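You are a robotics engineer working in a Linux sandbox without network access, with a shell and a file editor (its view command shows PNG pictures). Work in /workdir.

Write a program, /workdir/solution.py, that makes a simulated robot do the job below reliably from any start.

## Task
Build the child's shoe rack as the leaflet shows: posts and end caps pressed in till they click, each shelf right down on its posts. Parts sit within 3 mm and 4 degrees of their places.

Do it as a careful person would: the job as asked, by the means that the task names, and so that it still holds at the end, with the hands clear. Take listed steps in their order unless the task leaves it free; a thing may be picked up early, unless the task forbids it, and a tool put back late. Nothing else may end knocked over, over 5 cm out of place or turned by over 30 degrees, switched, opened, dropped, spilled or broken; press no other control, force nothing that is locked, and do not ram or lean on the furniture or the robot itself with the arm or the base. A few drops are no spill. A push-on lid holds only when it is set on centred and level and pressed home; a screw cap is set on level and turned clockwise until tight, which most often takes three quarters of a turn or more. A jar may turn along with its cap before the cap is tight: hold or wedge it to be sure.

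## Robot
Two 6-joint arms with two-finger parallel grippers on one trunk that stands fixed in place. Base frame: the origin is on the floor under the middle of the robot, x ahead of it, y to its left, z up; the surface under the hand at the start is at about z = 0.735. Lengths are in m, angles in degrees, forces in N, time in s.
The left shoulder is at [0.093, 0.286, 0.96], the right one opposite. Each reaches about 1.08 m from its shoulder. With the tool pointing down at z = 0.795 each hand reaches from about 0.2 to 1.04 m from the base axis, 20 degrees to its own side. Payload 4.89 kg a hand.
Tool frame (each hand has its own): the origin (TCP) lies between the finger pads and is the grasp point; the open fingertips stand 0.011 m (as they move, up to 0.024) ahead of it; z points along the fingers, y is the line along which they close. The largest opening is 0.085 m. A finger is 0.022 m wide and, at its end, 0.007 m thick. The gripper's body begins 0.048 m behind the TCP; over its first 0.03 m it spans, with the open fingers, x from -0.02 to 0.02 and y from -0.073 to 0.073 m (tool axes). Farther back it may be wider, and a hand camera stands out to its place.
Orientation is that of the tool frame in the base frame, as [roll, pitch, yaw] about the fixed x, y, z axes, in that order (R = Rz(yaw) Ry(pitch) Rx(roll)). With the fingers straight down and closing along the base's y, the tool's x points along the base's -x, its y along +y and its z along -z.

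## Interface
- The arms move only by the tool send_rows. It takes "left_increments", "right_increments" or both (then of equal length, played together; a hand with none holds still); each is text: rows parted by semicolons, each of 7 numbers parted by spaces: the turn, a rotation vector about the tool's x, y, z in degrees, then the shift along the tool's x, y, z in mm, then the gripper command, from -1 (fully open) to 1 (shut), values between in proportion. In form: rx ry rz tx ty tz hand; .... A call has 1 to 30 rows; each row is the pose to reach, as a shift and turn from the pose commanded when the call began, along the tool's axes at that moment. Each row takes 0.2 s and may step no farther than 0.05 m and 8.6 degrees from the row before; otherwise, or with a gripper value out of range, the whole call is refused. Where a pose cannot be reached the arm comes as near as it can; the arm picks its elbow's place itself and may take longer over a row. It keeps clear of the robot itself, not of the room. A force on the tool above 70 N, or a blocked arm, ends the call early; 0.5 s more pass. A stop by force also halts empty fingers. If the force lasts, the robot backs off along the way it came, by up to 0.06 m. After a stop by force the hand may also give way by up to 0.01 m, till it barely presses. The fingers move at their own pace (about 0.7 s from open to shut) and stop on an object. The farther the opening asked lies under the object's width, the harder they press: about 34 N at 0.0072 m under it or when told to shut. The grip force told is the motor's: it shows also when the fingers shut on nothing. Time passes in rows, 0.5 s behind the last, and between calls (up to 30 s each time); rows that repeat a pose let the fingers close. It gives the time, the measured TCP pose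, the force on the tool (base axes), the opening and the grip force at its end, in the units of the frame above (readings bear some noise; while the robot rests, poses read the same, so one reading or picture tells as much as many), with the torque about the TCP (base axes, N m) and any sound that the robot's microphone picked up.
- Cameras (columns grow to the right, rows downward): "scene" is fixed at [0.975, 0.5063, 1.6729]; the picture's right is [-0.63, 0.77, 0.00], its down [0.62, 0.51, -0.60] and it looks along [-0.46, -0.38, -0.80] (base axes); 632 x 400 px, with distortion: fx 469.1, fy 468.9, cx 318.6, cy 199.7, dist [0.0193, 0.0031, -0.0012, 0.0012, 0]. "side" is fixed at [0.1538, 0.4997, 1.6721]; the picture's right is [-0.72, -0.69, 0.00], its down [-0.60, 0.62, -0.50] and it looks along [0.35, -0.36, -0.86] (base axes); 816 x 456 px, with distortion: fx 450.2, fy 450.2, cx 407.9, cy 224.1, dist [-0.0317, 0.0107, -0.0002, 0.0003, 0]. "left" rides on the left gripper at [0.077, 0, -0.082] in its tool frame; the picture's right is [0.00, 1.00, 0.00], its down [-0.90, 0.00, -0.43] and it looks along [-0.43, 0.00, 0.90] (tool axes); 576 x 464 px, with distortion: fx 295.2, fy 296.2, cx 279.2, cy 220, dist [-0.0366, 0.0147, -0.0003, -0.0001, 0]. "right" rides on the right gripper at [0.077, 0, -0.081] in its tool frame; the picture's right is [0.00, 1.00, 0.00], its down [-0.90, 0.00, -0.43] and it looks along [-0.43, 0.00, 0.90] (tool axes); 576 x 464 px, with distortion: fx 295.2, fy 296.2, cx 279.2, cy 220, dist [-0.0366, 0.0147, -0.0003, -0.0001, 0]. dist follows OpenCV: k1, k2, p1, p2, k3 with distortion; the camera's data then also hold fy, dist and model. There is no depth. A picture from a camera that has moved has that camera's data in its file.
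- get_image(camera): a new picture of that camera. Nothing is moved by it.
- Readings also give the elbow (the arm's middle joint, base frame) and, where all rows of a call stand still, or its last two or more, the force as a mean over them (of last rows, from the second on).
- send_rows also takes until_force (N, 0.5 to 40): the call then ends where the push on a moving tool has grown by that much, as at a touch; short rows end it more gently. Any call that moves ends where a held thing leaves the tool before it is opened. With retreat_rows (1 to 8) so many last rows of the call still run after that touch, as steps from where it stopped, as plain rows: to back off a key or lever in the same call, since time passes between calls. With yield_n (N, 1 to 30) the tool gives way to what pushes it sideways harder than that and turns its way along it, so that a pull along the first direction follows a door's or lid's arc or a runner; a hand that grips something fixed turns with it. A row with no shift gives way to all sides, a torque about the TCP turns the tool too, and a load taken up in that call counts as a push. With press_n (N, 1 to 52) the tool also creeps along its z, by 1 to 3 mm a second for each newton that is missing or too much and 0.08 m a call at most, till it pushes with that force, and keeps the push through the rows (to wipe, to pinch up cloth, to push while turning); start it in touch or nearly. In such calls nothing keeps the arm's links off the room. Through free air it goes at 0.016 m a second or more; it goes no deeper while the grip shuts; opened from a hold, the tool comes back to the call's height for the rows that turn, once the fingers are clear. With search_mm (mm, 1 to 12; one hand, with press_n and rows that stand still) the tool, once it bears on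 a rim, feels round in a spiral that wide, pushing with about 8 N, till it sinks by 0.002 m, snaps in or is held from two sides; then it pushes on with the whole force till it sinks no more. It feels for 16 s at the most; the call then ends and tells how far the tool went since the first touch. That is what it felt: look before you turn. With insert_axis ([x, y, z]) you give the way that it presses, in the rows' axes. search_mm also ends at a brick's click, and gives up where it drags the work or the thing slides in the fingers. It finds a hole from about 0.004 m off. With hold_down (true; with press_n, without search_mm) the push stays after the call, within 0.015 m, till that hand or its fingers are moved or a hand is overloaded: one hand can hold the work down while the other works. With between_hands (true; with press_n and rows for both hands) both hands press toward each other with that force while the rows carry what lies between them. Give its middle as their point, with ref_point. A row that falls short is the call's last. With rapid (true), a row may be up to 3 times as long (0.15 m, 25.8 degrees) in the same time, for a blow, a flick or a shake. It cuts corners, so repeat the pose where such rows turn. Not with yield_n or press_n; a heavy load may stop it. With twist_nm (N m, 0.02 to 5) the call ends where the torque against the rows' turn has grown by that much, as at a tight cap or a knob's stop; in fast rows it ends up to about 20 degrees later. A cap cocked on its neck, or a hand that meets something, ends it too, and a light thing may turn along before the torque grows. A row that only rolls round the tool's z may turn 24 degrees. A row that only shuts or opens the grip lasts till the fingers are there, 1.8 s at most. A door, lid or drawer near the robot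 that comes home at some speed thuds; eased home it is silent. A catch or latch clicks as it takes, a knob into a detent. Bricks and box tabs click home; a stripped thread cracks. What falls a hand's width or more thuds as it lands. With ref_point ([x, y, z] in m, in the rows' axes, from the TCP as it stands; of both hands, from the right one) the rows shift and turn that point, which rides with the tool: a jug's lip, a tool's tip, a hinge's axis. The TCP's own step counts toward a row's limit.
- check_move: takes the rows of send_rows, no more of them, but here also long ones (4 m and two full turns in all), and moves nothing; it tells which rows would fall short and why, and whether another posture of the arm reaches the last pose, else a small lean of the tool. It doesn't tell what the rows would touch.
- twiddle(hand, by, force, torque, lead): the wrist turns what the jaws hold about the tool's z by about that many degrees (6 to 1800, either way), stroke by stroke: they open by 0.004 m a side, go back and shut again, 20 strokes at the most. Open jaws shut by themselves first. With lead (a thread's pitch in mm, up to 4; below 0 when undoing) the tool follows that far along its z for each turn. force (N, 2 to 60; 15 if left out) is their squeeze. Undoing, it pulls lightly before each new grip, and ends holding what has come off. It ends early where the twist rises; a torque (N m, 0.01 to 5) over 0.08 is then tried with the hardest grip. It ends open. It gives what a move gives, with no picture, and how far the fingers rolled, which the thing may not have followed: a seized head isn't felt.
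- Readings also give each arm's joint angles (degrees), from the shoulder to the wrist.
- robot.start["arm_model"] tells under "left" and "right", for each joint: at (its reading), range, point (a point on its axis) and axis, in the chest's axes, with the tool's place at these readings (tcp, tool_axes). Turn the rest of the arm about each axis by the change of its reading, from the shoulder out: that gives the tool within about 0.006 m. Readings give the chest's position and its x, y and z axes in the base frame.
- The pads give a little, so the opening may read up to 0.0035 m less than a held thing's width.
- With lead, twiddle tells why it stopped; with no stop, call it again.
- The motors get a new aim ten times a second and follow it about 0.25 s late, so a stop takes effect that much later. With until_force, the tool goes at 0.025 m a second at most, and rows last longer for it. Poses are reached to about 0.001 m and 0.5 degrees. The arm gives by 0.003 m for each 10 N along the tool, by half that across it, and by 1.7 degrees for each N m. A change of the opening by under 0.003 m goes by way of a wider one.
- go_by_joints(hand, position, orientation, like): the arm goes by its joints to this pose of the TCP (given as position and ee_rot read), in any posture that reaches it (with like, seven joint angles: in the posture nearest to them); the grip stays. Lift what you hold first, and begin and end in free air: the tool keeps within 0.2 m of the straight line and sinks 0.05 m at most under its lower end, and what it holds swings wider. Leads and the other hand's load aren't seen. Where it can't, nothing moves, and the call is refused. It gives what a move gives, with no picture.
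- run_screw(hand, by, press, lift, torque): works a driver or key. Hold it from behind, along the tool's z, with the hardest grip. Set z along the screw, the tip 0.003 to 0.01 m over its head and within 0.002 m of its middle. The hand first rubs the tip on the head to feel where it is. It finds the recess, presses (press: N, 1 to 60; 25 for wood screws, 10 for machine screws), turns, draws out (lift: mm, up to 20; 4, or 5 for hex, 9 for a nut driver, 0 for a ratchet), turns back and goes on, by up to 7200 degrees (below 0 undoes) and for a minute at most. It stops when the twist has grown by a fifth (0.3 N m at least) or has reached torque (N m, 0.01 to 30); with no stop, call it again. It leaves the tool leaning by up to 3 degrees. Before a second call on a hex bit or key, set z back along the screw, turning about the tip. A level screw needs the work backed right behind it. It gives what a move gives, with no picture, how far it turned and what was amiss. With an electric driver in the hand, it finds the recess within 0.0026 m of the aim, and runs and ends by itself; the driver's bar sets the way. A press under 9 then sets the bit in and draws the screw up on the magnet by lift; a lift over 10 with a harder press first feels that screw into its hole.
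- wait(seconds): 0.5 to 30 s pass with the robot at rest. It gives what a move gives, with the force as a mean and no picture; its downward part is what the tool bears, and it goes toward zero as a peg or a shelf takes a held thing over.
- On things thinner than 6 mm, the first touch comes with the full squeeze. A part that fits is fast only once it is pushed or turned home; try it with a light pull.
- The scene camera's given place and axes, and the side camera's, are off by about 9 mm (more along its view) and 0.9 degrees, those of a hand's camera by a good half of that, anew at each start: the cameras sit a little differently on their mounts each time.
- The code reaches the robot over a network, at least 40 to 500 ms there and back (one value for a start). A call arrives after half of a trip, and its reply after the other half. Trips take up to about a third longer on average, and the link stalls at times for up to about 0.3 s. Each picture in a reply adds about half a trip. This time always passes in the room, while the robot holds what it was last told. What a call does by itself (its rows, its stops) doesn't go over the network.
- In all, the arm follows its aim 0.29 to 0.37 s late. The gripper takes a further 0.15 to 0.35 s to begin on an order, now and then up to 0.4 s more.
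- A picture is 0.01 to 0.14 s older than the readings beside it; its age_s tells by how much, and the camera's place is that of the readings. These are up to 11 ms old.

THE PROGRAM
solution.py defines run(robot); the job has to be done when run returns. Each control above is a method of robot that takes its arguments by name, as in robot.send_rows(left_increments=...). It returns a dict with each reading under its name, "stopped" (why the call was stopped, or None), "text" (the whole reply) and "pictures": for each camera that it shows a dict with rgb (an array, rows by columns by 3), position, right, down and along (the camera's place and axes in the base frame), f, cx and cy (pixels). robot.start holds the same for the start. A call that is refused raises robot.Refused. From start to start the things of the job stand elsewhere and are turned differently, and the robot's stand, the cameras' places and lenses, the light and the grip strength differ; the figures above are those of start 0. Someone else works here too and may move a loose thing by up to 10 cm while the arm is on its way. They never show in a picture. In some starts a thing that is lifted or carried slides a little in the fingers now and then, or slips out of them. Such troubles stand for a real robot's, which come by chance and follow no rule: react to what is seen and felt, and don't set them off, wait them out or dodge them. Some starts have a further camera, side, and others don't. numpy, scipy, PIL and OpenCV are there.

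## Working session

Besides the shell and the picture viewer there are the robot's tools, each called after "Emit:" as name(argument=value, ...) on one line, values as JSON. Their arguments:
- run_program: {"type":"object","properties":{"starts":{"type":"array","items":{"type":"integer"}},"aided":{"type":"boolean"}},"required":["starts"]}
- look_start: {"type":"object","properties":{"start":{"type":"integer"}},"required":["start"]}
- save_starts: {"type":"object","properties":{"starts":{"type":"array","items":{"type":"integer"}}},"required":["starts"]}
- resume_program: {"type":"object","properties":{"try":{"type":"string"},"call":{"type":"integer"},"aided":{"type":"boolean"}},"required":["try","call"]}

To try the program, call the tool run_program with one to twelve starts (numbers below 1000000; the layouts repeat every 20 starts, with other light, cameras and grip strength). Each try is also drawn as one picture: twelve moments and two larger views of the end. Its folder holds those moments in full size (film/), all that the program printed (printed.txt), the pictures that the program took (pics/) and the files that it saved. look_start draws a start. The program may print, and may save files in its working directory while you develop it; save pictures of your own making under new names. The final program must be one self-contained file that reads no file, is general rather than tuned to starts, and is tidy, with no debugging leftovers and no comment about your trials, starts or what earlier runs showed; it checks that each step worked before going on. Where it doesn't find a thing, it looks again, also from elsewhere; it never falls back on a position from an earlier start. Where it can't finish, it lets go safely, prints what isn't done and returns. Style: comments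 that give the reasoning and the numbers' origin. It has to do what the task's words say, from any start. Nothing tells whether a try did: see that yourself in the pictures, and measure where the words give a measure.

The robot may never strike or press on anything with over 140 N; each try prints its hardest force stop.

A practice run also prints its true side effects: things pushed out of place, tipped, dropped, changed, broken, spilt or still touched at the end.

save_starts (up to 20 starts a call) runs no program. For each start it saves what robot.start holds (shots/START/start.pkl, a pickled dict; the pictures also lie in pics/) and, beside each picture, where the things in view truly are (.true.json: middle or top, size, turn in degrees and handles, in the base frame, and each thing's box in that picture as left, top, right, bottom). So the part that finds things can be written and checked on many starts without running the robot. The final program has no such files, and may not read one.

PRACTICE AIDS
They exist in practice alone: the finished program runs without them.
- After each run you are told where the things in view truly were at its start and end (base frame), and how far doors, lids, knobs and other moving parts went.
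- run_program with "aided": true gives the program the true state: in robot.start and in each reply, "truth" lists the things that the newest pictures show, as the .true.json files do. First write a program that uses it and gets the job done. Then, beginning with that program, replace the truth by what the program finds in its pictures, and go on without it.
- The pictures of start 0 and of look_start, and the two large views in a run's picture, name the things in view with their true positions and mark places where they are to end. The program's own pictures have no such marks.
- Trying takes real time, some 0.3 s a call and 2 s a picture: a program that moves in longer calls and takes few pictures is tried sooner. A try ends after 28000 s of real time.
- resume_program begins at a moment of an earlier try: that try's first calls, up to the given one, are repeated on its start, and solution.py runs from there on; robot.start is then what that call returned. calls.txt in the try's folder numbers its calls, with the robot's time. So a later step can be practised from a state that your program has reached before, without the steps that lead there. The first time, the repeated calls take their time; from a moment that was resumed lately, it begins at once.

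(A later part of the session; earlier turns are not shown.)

```bash
cd /workdir && cat src/d_grasps.py && sed -n 1,330p src/e_task.py
```

```text
# ------------------------------------------------------------------ grasps

# The point of each part that the fingers take, and how far before the TCP it then lies.
# A post is held 0.015 under its top, so that the finger links pass over its neighbours; a cap
# by its head, with 0.007 of the pads below that in case it slides; a shelf by its middle slat.
HOLD = {'post': (0.125, 0.0), 'cap': (0.0205, 0.013), 'shelf': (0.0062, 0.006)}
# So the fingertips meet the shelf's rails before a cap is home: it is left this proud, and pressed.
PROUD = {'post': 0.0, 'cap': 0.005}
# A fallen peg leaves less room under it, and may be free to grasp only elsewhere along it.
FALLEN_HOLDS = {'post': list(itertools.product((0.12, 0.1, 0.075), (0.008, 0.018, 0.0225))),
                'cap': [(0.0205, 0.016), (0.0205, 0.02)]}
STEM_HOLD = (0.007, 0.021)    # for a cap that stands on its crown
# A fallen shelf may have a post sticking through it, and be free only on another slat or aside.
SHELF_HOLDS = list(itertools.product((0, -0.025, 0.025, -0.05, 0.05), SLAT_PITCH * np.arange(-2, 3), [0]))
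APPROACH_WIDTH = {'post': 0.036, 'cap': 0.04, 'shelf': 0.029}


def grasp_of(height, ahead, axes):
    return frame(UP * height - axes[:, 2] * ahead, axes)


def grasps(part, in_passing):
    """(pose of the part, pose of the hand in its frame), the handiest first.

    in_passing: the part is only to be moved to a free place, so a worse hold will do.
    The pads always close square to a peg. The hand's slant to a fallen peg is how far it will
    lean when the peg stands again, so a small slant counts as much as a small lean now.
    """
    def strain(pose, grasp):
        hand = pose @ grasp
        lean, slant = 180 - tilt(hand), 180 - tilt(grasp)
        yaw = abs(np.degrees(np.arctan2(hand[0, 1], hand[1, 1])))
        if lean > 61:
            return np.inf
        if part.kind == 'shelf':   # off its middle, its weight tries to turn it in the fingers
            return lean + slant + 0.3 * yaw + 1000 * norm(grasp[:2, 3])
        if not in_passing:
            return 3 * lean + yaw + 30 * max(0, hand[0, 2] * -3)
        return (1.5 * slant + lean + 0.2 * yaw + 200 * abs(hand[2, 1])
                + 1000 * abs(norm(grasp[:3, 3] - UP * HOLD[part.kind][0])))

    poses = [part.pose]
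    if part.kind == 'shelf':
        holds, slants = (SHELF_HOLDS, (0, 20, -20)) if in_passing else ([(0, 0, 0)], [0])
        choices = [shifted(grasp_of(*HOLD['shelf'], down(yaw, slant)), hold)
                   for hold in holds for yaw in (0, 180) for slant in slants]
    else:
        holds, slants = [HOLD[part.kind]], (0, 15, 25, 35)
        if in_passing:
            holds, slants = FALLEN_HOLDS[part.kind], (0, 20, 35, 45, 55, 70, 90, 110, 135, 155, 180)
            if part.kind == 'post' and part.fallen:   # its two ends are alike
                poses.append(peg_pose('post', part.middle, -part.pose[:3, 2]))
                slants = slants[:7]
            elif part.kind == 'cap' and tilt(part.pose) > 135:
                holds = [STEM_HOLD]
        choices = [grasp_of(*hold, turn('yz', [-slant, spin]) @ down(flip)) for slant in slants
                   for spin in range(0, 360, 15) for flip in (0, 180)[:1 + (0 < slant < 180)] for hold in holds]
    ranked = sorted(((strain(*pair), pair) for pair in itertools.product(poses, choices)), key=lambda one: one[0])
    return [pair for cost, pair in ranked if cost < np.inf]


def centred(grip, grasp, kind):
    """Where the pads put a part as they close: parallel to them, and midway as was planned."""
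    if kind == 'shelf':
        axes = swing(grip[:3, 1], (0, np.sign(grip[1, 1]), 0)) @ grip[:3, :3]
    else:
        axes = swing(grip[:3, 2], grip[:3, 2] * (1, 0, 1) / norm(grip[::2, 2])) @ grip[:3, :3]
    return frame(apply(grip, grasp[:3, 3]) * (1, 0, 1) - axes @ grasp[:3, 3], axes)


def carrying_poses(kind, pose, hand, seat):
    """Poses, the least turned first, in which a hand that holds a part at pose would have it at seat."""
    if kind == 'shelf':
        ends = [seat @ frame(axes=turn('z', 180 * (pose[:3, 0] @ seat[:3, 0] < 0)))]
    else:   # a peg may end turned any way about the vertical
        middle, axes = Part(kind, seat).middle, swing(pose[:3, 2], seat[:3, 2]) @ pose[:3, :3]
        ends = [frame(middle, turn('z', spin) @ axes) @ frame(-UP * LENGTH[kind] / 2)
                for spin in sorted(range(-150, 181, 30), key=abs)]
    return [end @ inv(pose) @ hand for end in ends]


def moved(before, after, kind):
    """How far the part's outermost points lie apart in two poses."""
    points = CORNERS if kind == 'shelf' else [UP * 0, UP * LENGTH[kind]]
    return norm(apply(before, points) - apply(after, points), axis=1).max()


# ------------------------------------------------------------------ the job

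LOOK_WIDTH = 0.03             # nearly shut fingers hide the least of a picture
# Places (x, y) over the left half of the table to look from, for a first and a second round.
# The fingertips hide what lies ahead of the camera, so some are beyond the posts.
LOOKOUTS = [((0.06, 0.08), (0.16, 0.3), (-0.14, 0.3), (-0.14, 0.06)),
            ((-0.2, 0.18), (-0.02, 0.36), (0.22, 0.35), (0.2, 0.1))]
# Turns of the hand for close looks; the later ones look into the gap behind the rack.
SIDES = [down(*angles) for angles in ((0, 20, 22), (0, -5, 0), (0, 20, -22), (0, 40, 0), (0, 0, 30), (0, 0, -30),
                                      (90, 0, 0), (-90, 0, 0), (90, -20, 0), (-90, -20, 0), (90, 20, 0), (0, -20, 0))]
# How a held part may have moved since the last look, along and about the tool's axes.
# The flat pads centre it in y and hardly let it turn; it slides along z.
PLAY = {'post': (0.001, 0.001, 0.003, 0.3, 0.3, 0.001),
        'cap': (0.001, 0.001, 0.002, 0.1, 0.2, 0.001),
        'shelf': (0.002, 0.001, 0.004, 1, 1, 1)}
LEVEL_SHELF = (0.01, 0.01, 0.001, 0.05, 0.05, 3)
ANY_WAY = (0.004, 0.004, 0.004, 3, 3, 3)
# A mouth takes in what is aimed within 0.002. After a miss the aim is measured anew and then
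# varied, first along the tool's x: there the camera's slanting view is the least sure.
AIMS = [(0, 0), (0, 0), (0.0017, 0), (-0.0017, 0), (0, 0.0017), (0, -0.0017), (0.0034, 0), (-0.0034, 0)]
PATIENCE = 8                  # steps in a row, with no part fitted, before giving up; twice that while they go well


class Builder:
    """Knows where the parts lie and what has been built, and does the steps."""

    def __init__(self, robot):
        self.robot = robot
        self.sounds = []                      # what was heard since the last peg was fitted
        self.arms = {1: Arm(robot, 'left', self.sounds), -1: Arm(robot, 'right', self.sounds)}
        self.arm = self.arms[1]               # the one at work; the other waits aside
        # Until the kit has been seen, the table between the hands is the place to look at.
        self.layout = frame((*(self.arms[1].pose + self.arms[-1].pose)[:2, 3] / 2, TABLE))
        self.leaflet = frame()                # on the floor, out of the way, until it is measured from above
        self.rack = None                      # pose of the bottom shelf
        self.level = 0                        # index of the top shelf so far
        self.fitted = set()                   # (level, corner) of the pegs that are home
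        self.loose, self.blocks = [], []
        self.first_views = []                 # of the table before anything could fall
        self.mistakes = []                    # places where a peg seemed to be and was not
        self.setbacks = 0                     # steps since a part was last fitted

    # ---- what stands where

    def shelf_at(self, level):
        return Part(SHELVES[level], shifted(self.rack, UP * STOREY * level))

    def peg_at(self, level, corner):
        foot = apply(self.shelf_at(level).pose, CORNERS[corner] + UP * (RIM - DEPTH))
        return Part(PEGS[level], frame(foot))

    def empty_sockets(self):
        return [corner for corner in range(4) if (self.level, corner) not in self.fitted]

    def built(self):
        if self.rack is None:
            return []
        return [self.shelf_at(k) for k in range(self.level + 1)] + [self.peg_at(*key) for key in self.fitted]

    def spare(self, kind):
        return [part for part in self.loose if part.kind == kind]

    def missing(self, kind):
        """How many posts or caps are neither in the rack nor known to lie somewhere."""
        return COUNT[kind] - sum(part.kind == kind for part in self.built() + self.loose)

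    def room(self, without=None):
        parts = [part for part in self.built() + self.loose + self.blocks if part not in (without, self.arm.load)]
        return Room(self.layout, self.leaflet, parts, self.arms[-self.arm.side])

    def side_of(self, point):
        return 1 if apply(inv(self.layout), point)[1] > 0 else -1

    def on_table(self, points):
        """Whether a part can be there; a margin leaves out the bright strip along the table's edge."""
        local = apply(inv(self.layout), points)
        return (local[..., 0] > TABLE_EDGE + 0.025) & (abs(local[..., 1]) < WALL) & (from_leaflet(self.leaflet, points) > 0.003)

    def over_board(self, point):
        return on_board(apply(inv(self.layout), point))

    def astray(self, part):
        """A cap off the board can't be measured from one view, so like a fallen part it is set out first."""
        return part.fallen or part.kind == 'cap' and not self.over_board(part.middle)

    # ---- getting about

    def travel(self, goal, width=None):
        """Take the working hand to goal by a clear way; False if there is none."""
        arm = self.arm
        corners = self.room().route(arm, goal, arm.opening if arm.load else max(width, arm.opening))
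        if corners is None:
            return False
        if not arm.load:
            arm.width = width
        arm.move(*corners, stride=CARRY if arm.load else 0.04)
        if norm(arm.pose[:3, 3] - goal[:3, 3]) > 0.012:
            raise Trouble('the hand was stopped on its way')
        return True

    def park(self):
        """Beside the board's end, above the finished rack, and short of the wall."""
        for x in (-0.1, -0.05, 0.0):
            if self.travel(frame(apply(self.layout, (x, 0.36 * self.arm.side, 0.45)), down()), LOOK_WIDTH):
                return

    def use(self, side):
        if side != self.arm.side:
            self.park()
            self.arm = self.arms[side]

    def look_at(self, point, distance, axes):
        """A view with point in its middle, or None if the hand cannot go there."""
        camera = axes @ self.arm.mount[:3]
        goal = frame(point - camera[:, 2] * distance - camera[:, 3], axes)
        return self.arm.look() if self.travel(goal, LOOK_WIDTH) else None

    def look_down_at(self, point, distance):
        """The camera leans 25 degrees, so at a pitch of 25 it looks straight down."""
        for farther, pitch in itertools.product((0, 0.1, 0.2), (25, 10, 0, -10, -20, 40)):
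            view = self.look_at(point, distance + farther, down(0, pitch))
            if view:
                return view
        raise Trouble('there is no place to look from')

    def look_round(self, point, distances, without=None):
        """Up to four views of a point from different sides, with nothing in the line of sight."""
        views, room = [], self.room(without)
        for axes in SIDES:
            for distance in distances:
                sight = point - np.arange(0.05, distance, 0.01)[:, None] * (axes @ self.arm.mount[:3, 2])
                view = len(views) < 4 and room.gap(sight) > 0.01 and self.look_at(point, distance, axes)
                if view:
                    views.append(view)
                    break
        if len(views) < 2:
            raise Trouble('there are not two places to look from')
        return views

    # ---- finding things

    def locate_shelf(self, views, shelf, free=range(4), least=0.5):
        """Measure a level shelf; if it isn't where it was, search round about."""
        pose, share = fit(views, marks(shelf, free), shelf.pose, LEVEL_SHELF)
        if share < 0.8:   # a fit one slat off still explains half of the outline
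            guess = search_shelf(views[0], shelf.name, shelf.middle, (0.3, 0.3))
            other = fit(views, marks(shelf, free), guess, LEVEL_SHELF)
            if other[1] > share + 0.05:
                pose, share = other
        if share < least:
            raise Trouble(f'the {shelf.name} shelf is not clearly seen')
        shelf.pose = levelled(pose)

    def locate_rack(self, views):
        top = self.shelf_at(self.level)
        self.locate_shelf(views, top, self.empty_sockets(), 0.4)
        self.rack = shifted(top.pose, -UP * STOREY * self.level)

    def find_shelves(self):
        """Find the three shelves on the board; the bottom one stays where it is."""
        for x, y in ((0, 0), (0, 0), (0, 0.2), (0, -0.2), (0.15, 0), (-0.12, 0)):
            view = self.look_down_at(apply(self.layout, (x, y, 0)), 0.58)
            middle = np.array([*view.place[:2], TABLE + BOARD + RIM])
            found = [fit([view], marks(Part(name, None)), search_shelf(view, name, middle),
                         (0.01, 0.01, 0.01, 0.05, 0.05, 3), reaches=(7, 5, 3, 2)) for name in SHELVES]
            poses = [frame((*pose[:2, 3], middle[2]), turn('z', heading(pose))) for pose, _ in found]
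            if found[0][1] > 0.5:
                self.rack = poses[0]
                if not self.blocks:
                    self.layout = shifted(self.rack, -UP * (RIM + BOARD))
            if min(share for _, share in found) > 0.5:
                self.loose = [Part(name, pose) for name, pose in zip(SHELVES[1:], poses[1:])]
                return
        raise Trouble('the three shelves were not found')

    def calibrate(self):
        """Measure how this hand's camera sits on its mount, and how high the shelves lie.

        It is off by some 5 mm and half a degree, and a socket needs 2 mm. Only the true
        mounting lets the shelves lie still between views with the hand turned and tipped.
        """
        arm = self.arm
        for _ in range(3):
            views = [self.look_at(apply(self.layout, (x, y * arm.side, 0.03)), 0.37, down(yaw, pitch))
                     for x, y, yaw, pitch in ((-0.03, 0.2, 0, 35), (0, 0.1, 60 * arm.side, 5), (0, 0, 0, -8),
                                              (0, 0, -60 * arm.side, 5), (0, 0, 0, 25))]
            views = [view for view in views if view]
            shelves = [self.shelf_at(0)] + self.spare('shelf')
            pairs = list(itertools.product(views, range(len(shelves))))

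            def shelf_pose(x, k):
                return shelves[k].pose @ twist([*x[7 + 3 * k:9 + 3 * k], x[6], 0, 0, x[9 + 3 * k]])

            sights = [(view, pieces, cue, lambda x, view=view, k=k: inv(view.told @ twist(x[:6])) @ shelf_pose(x, k))
                      for view, k in pairs for pieces, cue in marks(shelves[k])]
            spread = [0.005] * 3 + [0.01] * 3 + [0.01] + [0.01, 0.01, 0.03] * len(shelves)
            x, tally = track(sights, spread, (15, 11, 8, 5, 3, 2))
            hits, visible = tally[::2].T
            if len(views) >= 4 and np.all((hits > 0.5 * visible) | (visible < 150)):
                arm.camera_error = x[:6]
                for k, shelf in enumerate(shelves):
                    shelf.pose = shelf_pose(x, k)
                self.rack = shelves[0].pose
                self.layout[2, 3] = self.rack[2, 3] - RIM - BOARD
                return
            self.find_shelves()   # one of them has been moved meanwhile
        raise Trouble(f'the {arm.name} camera could not be calibrated')

    def find_loose_shelf(self, views, shelf):
        """Most likely it lies flat on the board, under where it was last seen."""
        shelf.pose = frame((*shelf.middle[:2], self.rack[2, 3]), turn('z', heading(shelf.pose)))
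        views = sorted(views, key=lambda view: -np.sum((cue_of(view.rgb, shelf.name) > HUE[shelf.name][1]) > view.hidden))[:5]
        pose, share = fit(views, marks(shelf), shelf.pose, (0.01, 0.01, 0.002, 1, 1, 3))
        if share < 0.7:
            guess = search_fallen_shelf(views, shelf.name, shelf.middle + UP * 0.06)
            pose, share = max((fit(views, marks(shelf), guess @ frame((0, slats * SLAT_PITCH, 0)), ANY_WAY, reaches=(5, 3, 2))
                               for slats in (0, 1, -1)), key=lambda found: found[1])
        if share < 0.4:
            raise Trouble(f'the {shelf.name} shelf is not to be found')
        shelf.pose = pose
        if not shelf.fallen:
            shelf.pose = levelled(pose)

    def spots(self, views, kind, floor):
        """(score, place, best views) for the spots that may be a post's dark top or a cap.

        floor: the height over the table on or a little above which the peg rests.
        """
        lowest = floor + (0.132 if kind == 'post' else 0.012)
        spots = []
        for score, place, best in find_spots(views, kind, apply(self.layout, UP * lowest), 0.056):
            if self.on_table(place) and all(norm((place - other[1]) * (1, 1, 0.3)) > 0.016 for other in spots):
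                spots.append((score, place, best))
        return spots[:30]

    def add_best(self, rated, least):
        """Take as many of these (rating, part) pairs as are missing; two pegs can't be in one place."""
        def core(peg):
            return apply(peg.pose, np.linspace(UP * 0.008, UP * (LENGTH[peg.kind] - 0.008), 16))

        def doubted(pair):
            return pair[0] - 0.15 * sum(norm(pair[1].middle - place) < 0.02 for place in self.mistakes), pair[1]

        for rating, part in sorted(map(doubted, rated), key=lambda pair: -pair[0]):
            others = [core(other) for other in self.built() + self.loose if other.kind != 'shelf']
            if rating > least and self.missing(part.kind) and all(cdist(core(part), other).min() > 0.013 for other in others):
                self.loose.append(part)

    def standing_posts(self, views, floor):
        """(rating, post) pairs. A small top is sooner matched by chance than a long side, so it rates less."""
        looks, rated = [(POST_TOP, 'dark')], []
        for score, top, best in self.spots(views, 'post', floor):
            pose = frame(top - UP * LENGTH['post'])
            pose, share = fit(best, looks, pose, (0.003, 0.003, 0.003, 0.01, 0.01, 0.01), reaches=(3, 2))
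            rated.append(((score + share) / 2 - 0.15, Part('post', frame(pose[:3, 3]))))
        return rated

    def rods(self, views):
        """A finder of fallen posts that is blind to those known to stand: seen aslant, they look fallen too."""
        standing = [part for part in self.built() + self.loose if part.kind == 'post' and not part.fallen]
        return Rods([view.without(solids(standing), 1) for view in views], self.layout[2, 3])

    def fallen_posts(self, views, floor):
        """(rating, post) pairs. What looked like one before any could fall, such as the board's edge, is none."""
        now, before = self.rods(views), self.rods(self.first_views)
        return [(now.score(rod[None])[0] - max(before.score(rod[None])[0] - 0.1, 0),
                 Part('post', peg_pose('post', rod[:3], rod[3:] * np.copysign(1, rod[5]))))
                for rod in now.find(self.layout[2, 3] + floor + 0.025, self.on_table)]

    def cap_at(self, views, place, without=None):
        """(share seen, cap) for a spot."""
        gap = self.room(without).gap
        pose, share = fit_cap(views, 'white' if self.over_board(place) else 'any', place, gap)
        pose = peg_pose('cap', Part('cap', pose).middle, pose[:3, 2])
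        afloat = gap(apply(pose, CLOUD['cap']))
        return share, Part('cap', shifted(pose, -UP * afloat * (abs(afloat) < 0.007)))

    def caps_off_board(self, views):
        """(rating, cap) pairs for the specks on the table that no known thing explains."""
        known = solids(self.built() + self.loose + self.blocks) + [apply(self.leaflet, CARD[0])]
        rated = []
        for score, place, best in self.spots([view.without(known, 4) for view in views], 'speck', 0):
            if not self.over_board(place):
                share, cap = self.cap_at(best, np.r_[place[:2], self.layout[2, 3] + 0.016])
                rated.append(((score + share) / 2, cap))
        return rated

    def find_pegs(self, views, floor, doubt=0.0):
        """Add the missing posts and caps that rest at about that height over the table.

        doubt lowers the bar; a close look will tell.
        """
        if self.missing('post'):
            standing = self.standing_posts(views, floor)
            self.add_best(standing, 0.65)
            if self.missing('post'):
                self.add_best(standing + (self.fallen_posts(views, floor) if self.first_views else []), 0.4 - doubt / 2)
        if self.missing('cap'):
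            self.add_best([self.cap_at(best, place) for _, place, best in self.spots(views, 'cap', floor)
                           if self.over_board(place)], 0.58 - doubt)
        if self.missing('cap') and self.first_views and not floor:
            self.add_best(self.caps_off_board(views), 0.55 - doubt / 2)

    def search(self):
        """Look over the table with both hands, and if need be over the rack, and find every part anew.

        Gives the views of the table.
        """
        views = []
        aside = turn('z', 137 * self.setbacks)[:, 0] * 0.035 * (self.setbacks > 1)   # the same views would tell the same
        for lookouts in LOOKOUTS:
            for side in (self.arm.side, -self.arm.side):
                self.use(side)
                if not self.arm.camera_error.any():
                    self.calibrate()
                views += [self.look_down_at(apply(self.layout, aside + (x, y * side, 0)), 0.52) for x, y in lookouts]
            self.loose = self.spare('shelf')
            self.locate_rack(sorted(views, key=lambda view: norm(view.place - self.rack[:3, 3]))[:3])
            for shelf in self.loose:
                self.find_loose_shelf(views, shelf)
            self.find_pegs(views, 0)
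            kind = PEGS[self.level]
            if self.level and self.missing(kind):
                above = self.shelf_at(self.level).middle + UP * LENGTH[kind]
                self.find_pegs(self.look_round(above, (0.28, 0.24)), STOREY * self.level + BOARD)
            if not any(map(self.missing, COUNT)):
                return views
        if self.first_views:
```

```bash
cd /workdir && sed -n 330,801p src/e_task.py
```

```text
        if self.first_views:
            self.find_pegs(views, 0, 0.26)
        return views

    def take_stock(self):
        """Find every part of the kit, and from the posts the blocks that they stand in."""
        self.arm = self.arms[-1]
        self.use(1)
        self.find_shelves()
        views = self.search()
        if self.missing('post'):
            raise Trouble('not all posts were found')
        feet = np.array(sorted((post.pose[:3, 3] for post in self.spare('post')), key=lambda foot: foot[1]))
        row = feet[-1] - feet[0]
        axes = turn('z', np.degrees(np.arctan2(-row[0], row[1])))
        if max(np.ptp(feet @ axes[:, 0]), np.ptp(feet[:, 2])) > 0.01:
            raise Trouble('what seemed to be the posts does not stand in one row')
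        self.blocks = [Part('block', frame(four.mean(0) - UP * BLOCK_FLOOR, axes)) for four in (feet[:4], feet[4:])]
        # Unlike the shelves, the blocks stay put: they tell best where the board is.
        self.layout = frame((*(feet.mean(0) - axes[:, 0] * BLOCKS_AHEAD)[:2], self.layout[2, 3]), axes)
        self.leaflet = search_leaflet(views, self.layout @ frame((LEAFLET_AHEAD, 0, 0)))
        self.first_views = views

    def study(self, part):
        """Measure a fallen peg from close by and from several sides, for its height above all."""
        views = self.look_round(part.middle, (0.22, 0.32, 0.42), part)
        if part.kind == 'cap':
            share, cap = self.cap_at(views, part.middle + part.pose[:3, 2] * 0.003, part)
            part.pose = cap.pose
        else:
            rods = self.rods(views)
            rod = np.r_[part.middle, part.pose[:3, 2]]
            for view in views:
                rod = rods.refine(rod, view.place)
            share, part.pose = rods.score(rod[None])[0] + 0.15, peg_pose('post', rod[:3], rod[3:])
        if share < 0.5:
            self.mistakes.append(part.middle)
            raise Trouble(f'no {part.name} lies where one seemed to')

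    def locate(self, view, part):
        """Measure a shelf or an upright peg from close by, wherever within 0.12 it now is."""
        if part.fallen:
            pose, share = fit([view], marks(part), part.pose, ANY_WAY, reaches=(4, 3))
            if share < 0.3:
                raise Trouble(f'the {part.name} is not where it was')
            part.pose = pose
            return
        if part.kind == 'shelf':
            return self.locate_shelf([view], part)
        height = LENGTH['post'] if part.kind == 'post' else 0.023
        corner, size = window(apply(part.pose, UP * height), (0.14, 0.14))
        others = [other.middle for other in self.loose + self.built() if other is not part]
        guesses = [shifted(part.pose, spot - apply(part.pose, UP * height))
                   for _, spot in peaks(spot_scores(view, part.kind, corner, size), corner, 0.2, 0.02)]
        guesses = [guess for guess in guesses if norm(Part(part.kind, guess).middle - others, axis=1).min() > 0.015]
        for guess in sorted(guesses, key=lambda guess: moved(guess, part.pose, part.kind))[:3] + [part.pose]:
            pose, share = fit([view], marks(part)[:1], guess, (0.004, 0.004, 0.0005, 0.01, 0.01, 0.01))
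            if share > 0.65:
                part.pose = frame(pose[:3, 3])
                return
        self.mistakes.append(part.middle)
        raise Trouble(f'the {part.name} is not where it was')

    def inspect(self, reach):
        """Look at the part in the fingers, which may have slid, and update grip.

        Gives the view, with what the part covers marked as hidden.
        """
        arm, part = self.arm, self.arm.load
        view = arm.look()
        looks = [(SOLID['cap'], 'any')] if part.kind == 'cap' else marks(part)
        pose = likeliest([view], looks, [shifted(view.tool @ frame((0, aside / 1000, 0)) @ arm.grip, -UP * slide / 1000)
                                         for aside in range(-4, 5) for slide in range(-5, 17)])
        part.pose, share = fit([view], looks, pose, PLAY[part.kind], view.tool, (reach, reach, 2))
        if share < 0.35:
            arm.move(arm.pose)   # a new reading tells whether it has fallen out
            raise Trouble(f'the {part.name} lies badly in the fingers')
        arm.grip = inv(view.tool) @ part.pose
        return view.without(solids([part]), 2)

    # ---- handling

    def free_places(self, part, hand=None):
        """Poses at which a part can be put down with room all round, the nearest first.

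        A cap belongs on the board, where it shows against the wood; a post must not topple off the table.
        With hand given, places follow for a peg that is held too far over to be stood up and is laid down.
        """
        if part.kind == 'shelf':
            places = [(x, y * side, BOARD + RIM) for side in (1, -1) for x in (-0.105, -0.09) for y in (0.303, 0.33)]
        else:
            places = [(x, y * side, BOARD) for side in (1, -1) for x in (-0.12, -0.06, 0) for y in (0.24, 0.3, 0.36)]
        if part.kind == 'post':
            places += [(x, y * side, 0) for side in (1, -1) for x in (0.16, 0.22) for y in (0.3, 0.36, 0.42)]
        room = self.room(part)
        poses = sorted((frame(place, self.layout[:3, :3]) for place in apply(self.layout, places)),
                       key=lambda pose: norm(pose[:3, 3] - part.middle))
        if part.kind == 'shelf':
            return [pose for pose in poses if room.gap(apply(pose, CLOUD['shelf']) + UP * 0.006) > 0.005]
        free = [pose for pose in poses if room.gap(apply(pose, [UP * 0.045, UP * 0.1])) > 0.04]
        if hand is None:
            return free[:6]
        level = np.cross(hand[:3, 1], UP) / norm(hand[:2, 1])
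        ring = lathe([(LENGTH[part.kind] / 2 + 0.02, 0.03)])
        roomy = [pose[:3, 3] + UP * WIDTH[part.kind] / 2 for pose in free if room.gap(apply(pose, ring)) > 0.015]
        return free[:6] + [peg_pose(part.kind, middle, way * level) for middle in roomy[:3] for way in (1, -1)]

    def plan_grasp(self, part, seat):
        """The handiest grasp that is clear of all else and can take the part to seat or a free place.

        Gives the hand's pose in the part's frame, the shifts that lead away from there, and the opening;
        or None. A stray peg may lie in a narrow place. All else is entered square and lifted straight.
        """
        arm, room, wide = self.arm, self.room(part), APPROACH_WIDTH[part.kind]
        choices, stray = grasps(part, seat is None), seat is None and part.kind != 'shelf'
        tries = [(0.0012, wide)] if stray else [(0.005, wide), (0.003, wide), (0.0005, wide)]
        for margin, width in tries + [(0.0002, min(wide, WIDTH[part.kind] + 0.007))]:
            for pose, grasp in choices:
                hand, way = pose @ grasp, [pose[:3, 2] * STANDOFF]
                joints = room.allows(arm, [hand], margin, width)
                lying = hand if stray and (part.kind == 'cap' or width < wide) else None
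                if joints is None or not any(
                           room.allows(arm, [end, shifted(end, UP * 0.06)], 0, wide, joints=joints) is not None
                           for place in (self.free_places(part, lying) if seat is None else [seat])
                           for end in carrying_poses(part.kind, pose, hand, place)):
                    continue
                if stray:   # it may touch things, and is measured to 0.003: so much is taken off its size
                    balls = np.vstack([finger_balls(width), HAND_BALLS])
                    cloud = apply(pose, CLOUD[part.kind][::7])
                    way = room.way_out(np.vstack([np.c_[apply(hand, balls[:, :3]), balls[:, 3]],
                                                  np.c_[cloud, np.full(len(cloud), -0.003)]]), pose[:3, 2])
                    if way is None:
                        continue
                corners = [hand] + [shifted(hand, shift) for shift in way + [way[-1] + UP * 0.14]]
                if room.allows(arm, through(corners, 0.02), margin, width) is not None:
                    part.pose = pose
                    return grasp, way, width
        return None

    def approach(self, part, seat, plan):
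        """Bring the hand before a part; gives the plan that holds once two looks have shown it in one place."""
        arm = self.arm
        for _ in range(6):
            before, (grasp, way, width) = part.pose, plan
            if not self.travel(shifted(part.pose @ grasp, way[-1]), width):
                raise Trouble(f'there is no clear way to the {part.name}')
            if len(way) > 1:   # a stray peg has just been studied; one more view would tell nothing new
                arm.move(*[shifted(part.pose @ grasp, shift) for shift in way[:1:-1]], until_force=10)
                arm.settle(shifted(part.pose @ grasp, way[1]), within=0.001)
                return plan
            self.locate(arm.look(), part)
            if moved(before, part.pose, part.kind) < 0.004:
                before = part.pose
                arm.settle(shifted(part.pose @ grasp, 0.8 * way[0]), within=0.001)
                self.locate(arm.look(), part)
                if moved(before, part.pose, part.kind) < 0.002:
                    return plan
            plan = self.plan_grasp(part, seat)
            if plan is None:
                break
        raise Trouble(f'the {part.name} has been moved')

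    def pick(self, part, seat, side):
        """Grasp and lift a part, by choice with the hand on this side; False if neither has room."""
        for side in (side, -side):
            self.use(side)
            plan = self.plan_grasp(part, seat)
            if plan:
                break
        else:
            return False
        arm, (grasp, way, _) = self.arm, self.approach(part, seat, plan)
        hold = part.pose @ grasp
        arm.move(*[shifted(hold, shift) for shift in way[:-1][:1]], hold, stride=0.005, until_force=10)
        if arm.pose[2, 3] > hold[2, 3] + 0.003:
            raise Trouble(f'the fingers met something on their way to the {part.name}')
        arm.grip = centred(inv(arm.pose) @ part.pose, grasp, part.kind)
        arm.set_fingers(0)
        width = WIDTH['post' if part.kind == 'cap' and tilt(part.pose) > 135 else part.kind]   # by its stem
        if abs(arm.opening - width) > 0.003:
            self.mistakes += [part.middle] * (arm.opening < width / 2)
            raise Trouble(f'the fingers closed to {arm.opening:.3f} on the {part.name}')
        arm.load = part
        arm.move(*[shifted(arm.pose, shift) for shift in (way if len(way) > 1 else [UP * STANDOFF])], stride=CARRY)
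        return True

    def release(self):
        arm = self.arm
        kind, arm.load = arm.load.kind, None
        # The pads held it midway: as far as it seemed to lie aside, the camera sits aside.
        arm.camera_error[0] -= apply(arm.grip, UP * HOLD[kind][0])[1] * (kind == 'post')
        arm.set_fingers(APPROACH_WIDTH[kind])
        arm.rise(STANDOFF)

    def carrying_poses(self, seat):
        arm = self.arm
        return carrying_poses(arm.load.kind, arm.pose @ arm.grip, arm.pose, seat)

    def carry(self, seats, height, aside=0):
        """Take the load over the first seat that can be reached, and give that seat."""
        arm, room = self.arm, self.room()
        for seat in seats:
            for home in self.carrying_poses(seat):
                ahead = np.r_[-home[:2, 0], 0] / norm(home[:2, 0])
                if (room.allows(arm, [home], 0, APPROACH_WIDTH[arm.load.kind]) is not None
                        and self.travel(shifted(home, UP * height + ahead * aside))):
                    return seat
        raise Trouble(f'there is no clear way for the {arm.load.name}')

    def carry_inward(self, side):
        """Take a cap round the rack's corner to that end of it, to be raised there.

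        The caps lie at the table's edge, and from the rack's height one bounces a long way.
        """
        arm, room = self.arm, self.room()
        x, y, z = apply(inv(self.rack), arm.pose[:3, 3])
        bend, end = side * np.maximum((0.13, 0.23), side * y)
        load = apply(arm.grip, CLOUD['cap'])
        for wide in (x, x - 0.02, x - 0.04):
            places = [(wide, y, z), (wide, bend, z), (wide + 0.08, end, z), (0, end, z)]
            corners = [frame(place, arm.pose[:3, :3]) for place in apply(self.rack, places)]
            if x < -0.05 and room.allows(arm, through([arm.pose] + corners, 0.02), 0.003, arm.opening, load) is not None:
                arm.move(*corners, stride=CARRY)
                return

    def put_down(self):
        """Set the load down on a free place, till it touches, and let go."""
        arm, part = self.arm, self.arm.load
        seat = self.carry(self.free_places(part, arm.pose), 0.04)
        arm.move(shifted(arm.pose, -UP * 0.055), stride=SLOW, until_force=4)
        part.pose = arm.pose @ arm.grip
        if not part.fallen:
            part.pose = frame((*part.pose[:2, 3], seat[2, 3]), seat[:3, :3])
        self.release()

    def push(self, home, forces):
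        """Lower the hand toward the height home, and give how far above it the hand ends.

        A chamfer can stop a push that would go on, so it is repeated while it gains way.
        The fingers hold about 23 N along a post; the forces stay below that.
        """
        arm = self.arm
        for count, force in enumerate(forces):
            before = arm.pose[2, 3]
            arm.move(shifted(arm.pose, UP * (home - 0.012 - before)), stride=SLOW, until_force=force)
            short = arm.pose[2, 3] - home
            if self.clicked() or (count and not 0.001 < short < DEPTH / 2 and before - arm.pose[2, 3] < 0.001):
                break
        return short

    def clicked(self):
        return any('snap' in sound or 'click' in sound for sound in self.sounds)

    def insert(self, seat_now):
        """Bring the load over its seat (a function of the rack's pose) and push it in."""
        arm, part = self.arm, self.arm.load
        for aim in AIMS:
            # A peg waits 0.02 beyond its socket, so as not to hide it from the camera.
            self.carry([seat_now()], DEPTH + 0.028, 0.02 * (part.kind != 'shelf'))
            self.locate_rack([self.inspect(3)])
            offset = turn('z', heading(arm.pose)) @ (*aim, 0)
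            for _ in range(3):
                leading = apply(arm.grip, CORNERS if part.kind == 'shelf' else [UP * 0])
                home = shifted(self.carrying_poses(seat_now())[0], offset)
                arm.settle(shifted(home, UP * (DEPTH + 0.004)), leading, 0.001 if part.kind == 'shelf' else 0.0006)
                before = arm.grip
                self.inspect(2)   # a wider search could take the socket's rim for the post's foot
                if moved(before, arm.grip, part.kind) < 0.002:
                    break
            if abs(self.push(self.carrying_poses(seat_now())[0][2, 3], (10, 13, 16, 19))) < DEPTH / 3 or self.clicked():
                part.pose = seat_now()
                return self.release()
            arm.rise(0.025)
        raise Trouble(f'the {part.name} does not go in')

    def press(self, point, force):
        """Press with the shut fingertips on point; gives how far above it they stop."""
        arm = self.arm
        tip = frame(point + UP * 0.0244, down())
        if not self.travel(shifted(tip, UP * 0.025), 0):
            self.use(-arm.side)
            arm = self.arm
            if not self.travel(shifted(tip, UP * 0.025), 0):
                raise Trouble('there is no room to press')
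        arm.settle(shifted(tip, UP * 0.018), within=0.0015)
        for _ in range(2):
            arm.move(shifted(arm.pose, -UP * 0.03), stride=SLOW, until_force=force)
            if self.clicked():
                break
        short = arm.pose[2, 3] - tip[2, 3]
        arm.rise(0.03)
        return short

    # ---- the steps

    def set_out(self, part):
        """Put a part that can't be taken straight to its seat on a free place, upright if the hold allows."""
        self.use(self.side_of(part.middle))
        was_astray = self.astray(part)
        if part.kind == 'cap' or part.kind == 'post' and was_astray:
            self.study(part)
        if was_astray and not self.astray(part):
            return
        if not self.pick(part, None, self.arm.side):
            raise Trouble(f'there is no room to grasp the {part.name}')
        self.put_down()

    def turn_over(self, post):
        """Draw a post from its socket, pass it to the other hand by its foot, and stand it on a free place.

        Its ends look alike, but only one of them clicks in; after a fall it may be the wrong way up.
        """
        if not self.pick(post, post.pose, self.side_of(post.middle)):
            raise Trouble('there is no room to grasp the post')
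        giver, taker = self.arm, self.arms[-self.arm.side]
        grasp = grasp_of(*HOLD['post'], down())
        # The post lies level above the rack, 40 degrees off the line of the shoulders: along that
        # line the wrists would be singular. Each hand comes and goes pointing down, on its own side.
        meeting = frame((0.5, 0, TABLE + TALLEST + 0.09))
        hold = {arm: meeting @ frame(axes=down(40, 0, -90 * arm.side)) @ frame(-UP * (HOLD['post'][0] - LENGTH['post'] / 2))
                for arm in (giver, taker)}
        before = {arm: pose @ frame(-UP * 0.06) for arm, pose in hold.items()}
        above = {arm: frame(pose[:3, 3] + (0, 0.1 * arm.side, 0.1), down(40)) for arm, pose in before.items()}
        aslant = frame(axes=swing(-giver.grip[:3, 2], UP))   # from a hand in line with the post to the giver
        if not self.travel(above[giver] @ aslant):
            raise Trouble('there is no clear way for the post')
        giver.move(hold[giver] @ aslant, stride=CARRY)
        giver.settle(hold[giver] @ aslant, within=0.001)
        taker.width = 0.05
        taker.move(above[taker], before[taker])
        taker.settle(before[taker], within=0.001)
        if taker.move(hold[taker], stride=0.005, until_force=10):
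            taker.set_fingers(0)
        taken = abs(taker.opening - WIDTH['post']) < 0.003
        leaver = giver if taken else taker
        leaver.load = None
        leaver.set_fingers(0.05)
        leaver.move(before[leaver], above[leaver])
        if not taken:
            raise Trouble('the other hand did not get hold of the post')
        self.attempt(self.park)
        self.arm, taker.load, taker.grip = taker, post, inv(grasp)
        taker.move(above[taker], stride=CARRY)
        post.pose = taker.pose @ taker.grip
        self.put_down()

    def in_block(self, part):
        return any(np.all(abs(apply(inv(block.pose), part.pose[:3, 3])) < (0.006, 0.1, 0.01)) for block in self.blocks)

    def fit_peg(self, pegs):
        """Put one of these posts or caps into an empty socket and see that it is home."""
        def effort(part, corner):
            """Posts that stand free go first; then the working hand's side, far before near."""
            socket = self.peg_at(self.level, corner)
            side = self.side_of(socket.middle)
            return (moved(part.pose, socket.pose, part.kind) > 0.02, self.in_block(part),
                    part.kind == 'post' and self.side_of(part.middle) != side, side != self.arm.side, corner,
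                    abs(part.middle[1] - socket.middle[1] - 0.08 * side))

        def seat():
            return shifted(self.peg_at(self.level, corner).pose, UP * PROUD[part.kind])

        part, corner = min(itertools.product(pegs, self.empty_sockets()), key=lambda pair: effort(*pair))
        socket = self.peg_at(self.level, corner)
        off = part.middle - socket.middle
        if norm(off[:2]) > 0.004 or off[2] > DEPTH / 2:   # else it has fallen right into the socket
            if not self.pick(part, seat(), self.side_of(socket.middle + part.middle - self.layout[:3, 3])):
                return self.set_out(part)
            if part.kind == 'cap':
                self.carry_inward(self.side_of(socket.middle))
            self.insert(seat)
        if not self.clicked():   # it is in, and a push from above can be harder than the grip allows
            short = self.press(np.r_[part.middle[:2], socket.pose[2, 3] + LENGTH[part.kind]], 30)
            if not self.clicked() and part.kind == 'post' and abs(short) < 0.004:
                return self.turn_over(part)
            if not self.clicked():
                raise Trouble(f'a {part.name} stands {short * 1000:.0f} mm proud and has not clicked')
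        self.sounds.clear()
        self.loose.remove(part)
        self.fitted.add((self.level, corner))

    def fit_shelf(self, part):
        """Put the next shelf on the four posts and see that it is right down."""
        off = apply(inv(self.shelf_at(self.level + 1).pose), apply(part.pose, CORNERS))
        if np.any(abs(abs(off) - abs(CORNERS[0])) > (0.004, 0.004, DEPTH * 0.7)):   # else it has fallen into place
            self.use(self.side_of(part.middle))
            if part.fallen:
                return self.set_out(part)
            view = self.look_down_at(self.shelf_at(self.level + 1).middle, 0.26)
            self.locate_rack([view])
            # The shelf must meet the posts' tops, which may stand a little off their feet.
            tops = [(lathe([(0.0078, DEPTH - RIM)], corner)) for corner in CORNERS]
            seat = self.shelf_at(self.level + 1).pose
            pose, share = fit([view], [(tops, 'dark')], seat, (0.002, 0.002, 0.0003, 0.01, 0.01, 0.5), reaches=(4, 2))
            offset = inv(seat) @ pose if share > 0.5 else np.eye(4)
            self.locate(self.look_down_at(part.middle, 0.3), part)
            if not self.pick(part, seat, self.arm.side):
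                return self.set_out(part)
            self.insert(lambda: self.shelf_at(self.level + 1).pose @ offset)
        for _ in range(4):
            seat = self.shelf_at(self.level + 1)
            part.pose, share = fit([self.look_down_at(seat.middle, 0.22)], marks(seat), part.pose, (0.003, 0.003, 0.005, 2, 2, 1))
            corners = apply(part.pose, CORNERS)
            if share < 0.6:
                break
            if corners[:, 2].max() - seat.middle[2] < 0.0025:
                self.loose.remove(part)
                self.level += 1
                return
            self.press(corners[corners[:, 2].argmax()] + UP * RIM, 25)
        raise Trouble(f'the {part.name} shelf is not right down on its posts')

    def step(self):
        """Do the next thing that the leaflet asks for, or what that needs first."""
        kind = PEGS[self.level]
        pegs = self.spare(kind)
        strays = [peg for peg in pegs if self.astray(peg)]
        standing = [peg for peg in pegs if peg not in strays]
        if strays and (self.setbacks < 3 or not standing):   # one that is hard to get at may wait its turn
            self.set_out(strays[self.setbacks % len(strays)])
        elif not self.empty_sockets():
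            self.fit_shelf(next(part for part in self.loose if part.name == SHELVES[self.level + 1]))
        elif standing:
            self.fit_peg(standing)
        else:
            raise Trouble(f'a {kind} is nowhere to be seen')

    def attempt(self, action, *arguments, **named):
        """Do something and tell whether it went well. A fit that finds nothing may raise ValueError."""
        try:
            action(*arguments, **named)
        except (Trouble, self.robot.Refused, ValueError) as trouble:
            print(f'Trouble: {trouble}.')
            return False
        return True

    def stand_clear(self):
        """Put down or let go what the working hand holds, and rise above all that may have fallen."""
        arm = self.arm
        if arm.load and not self.attempt(self.put_down) and arm.load:
            # With no free place to go to, it is lowered where it is till it rests on something.
            self.attempt(arm.move, shifted(arm.pose, -UP * 0.35), stride=0.005, until_force=4)
        arm.load = None
        if arm.width == 0:
            self.attempt(arm.set_fingers, min(arm.opening + 0.012, OPEN))
        for arm in self.arms.values():
            if arm.pose[2, 3] < TABLE + TALLEST + 0.04:
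                self.attempt(arm.rise, TABLE + TALLEST + 0.05 - arm.pose[2, 3], 0.04)

    def to_do(self):
        """Names of the parts that are not yet fitted."""
        pegs = [PEGS[level] for level in range(3) for corner in range(4) if (level, corner) not in self.fitted]
        return [f'{name} shelf' for name in SHELVES[self.level + 1:]] + pegs

    def build(self):
        """Work through the leaflet; after any trouble, look at everything anew."""
        sure = False
        while self.to_do() and self.setbacks < PATIENCE * (1 + sure):
            before = self.to_do()
            if not sure:
                self.stand_clear()
                sure = self.attempt(self.search if self.blocks else self.take_stock)
            sure = sure and self.attempt(self.step)
            self.setbacks = self.setbacks + 1 if self.to_do() == before else 0
        self.stand_clear()
        self.attempt(self.park)


def run(robot):
    builder = Builder(robot)
    builder.build()
    print('Not fitted: ' + ', '.join(builder.to_do()) if builder.to_do() else 'The shoe rack is built.')
```

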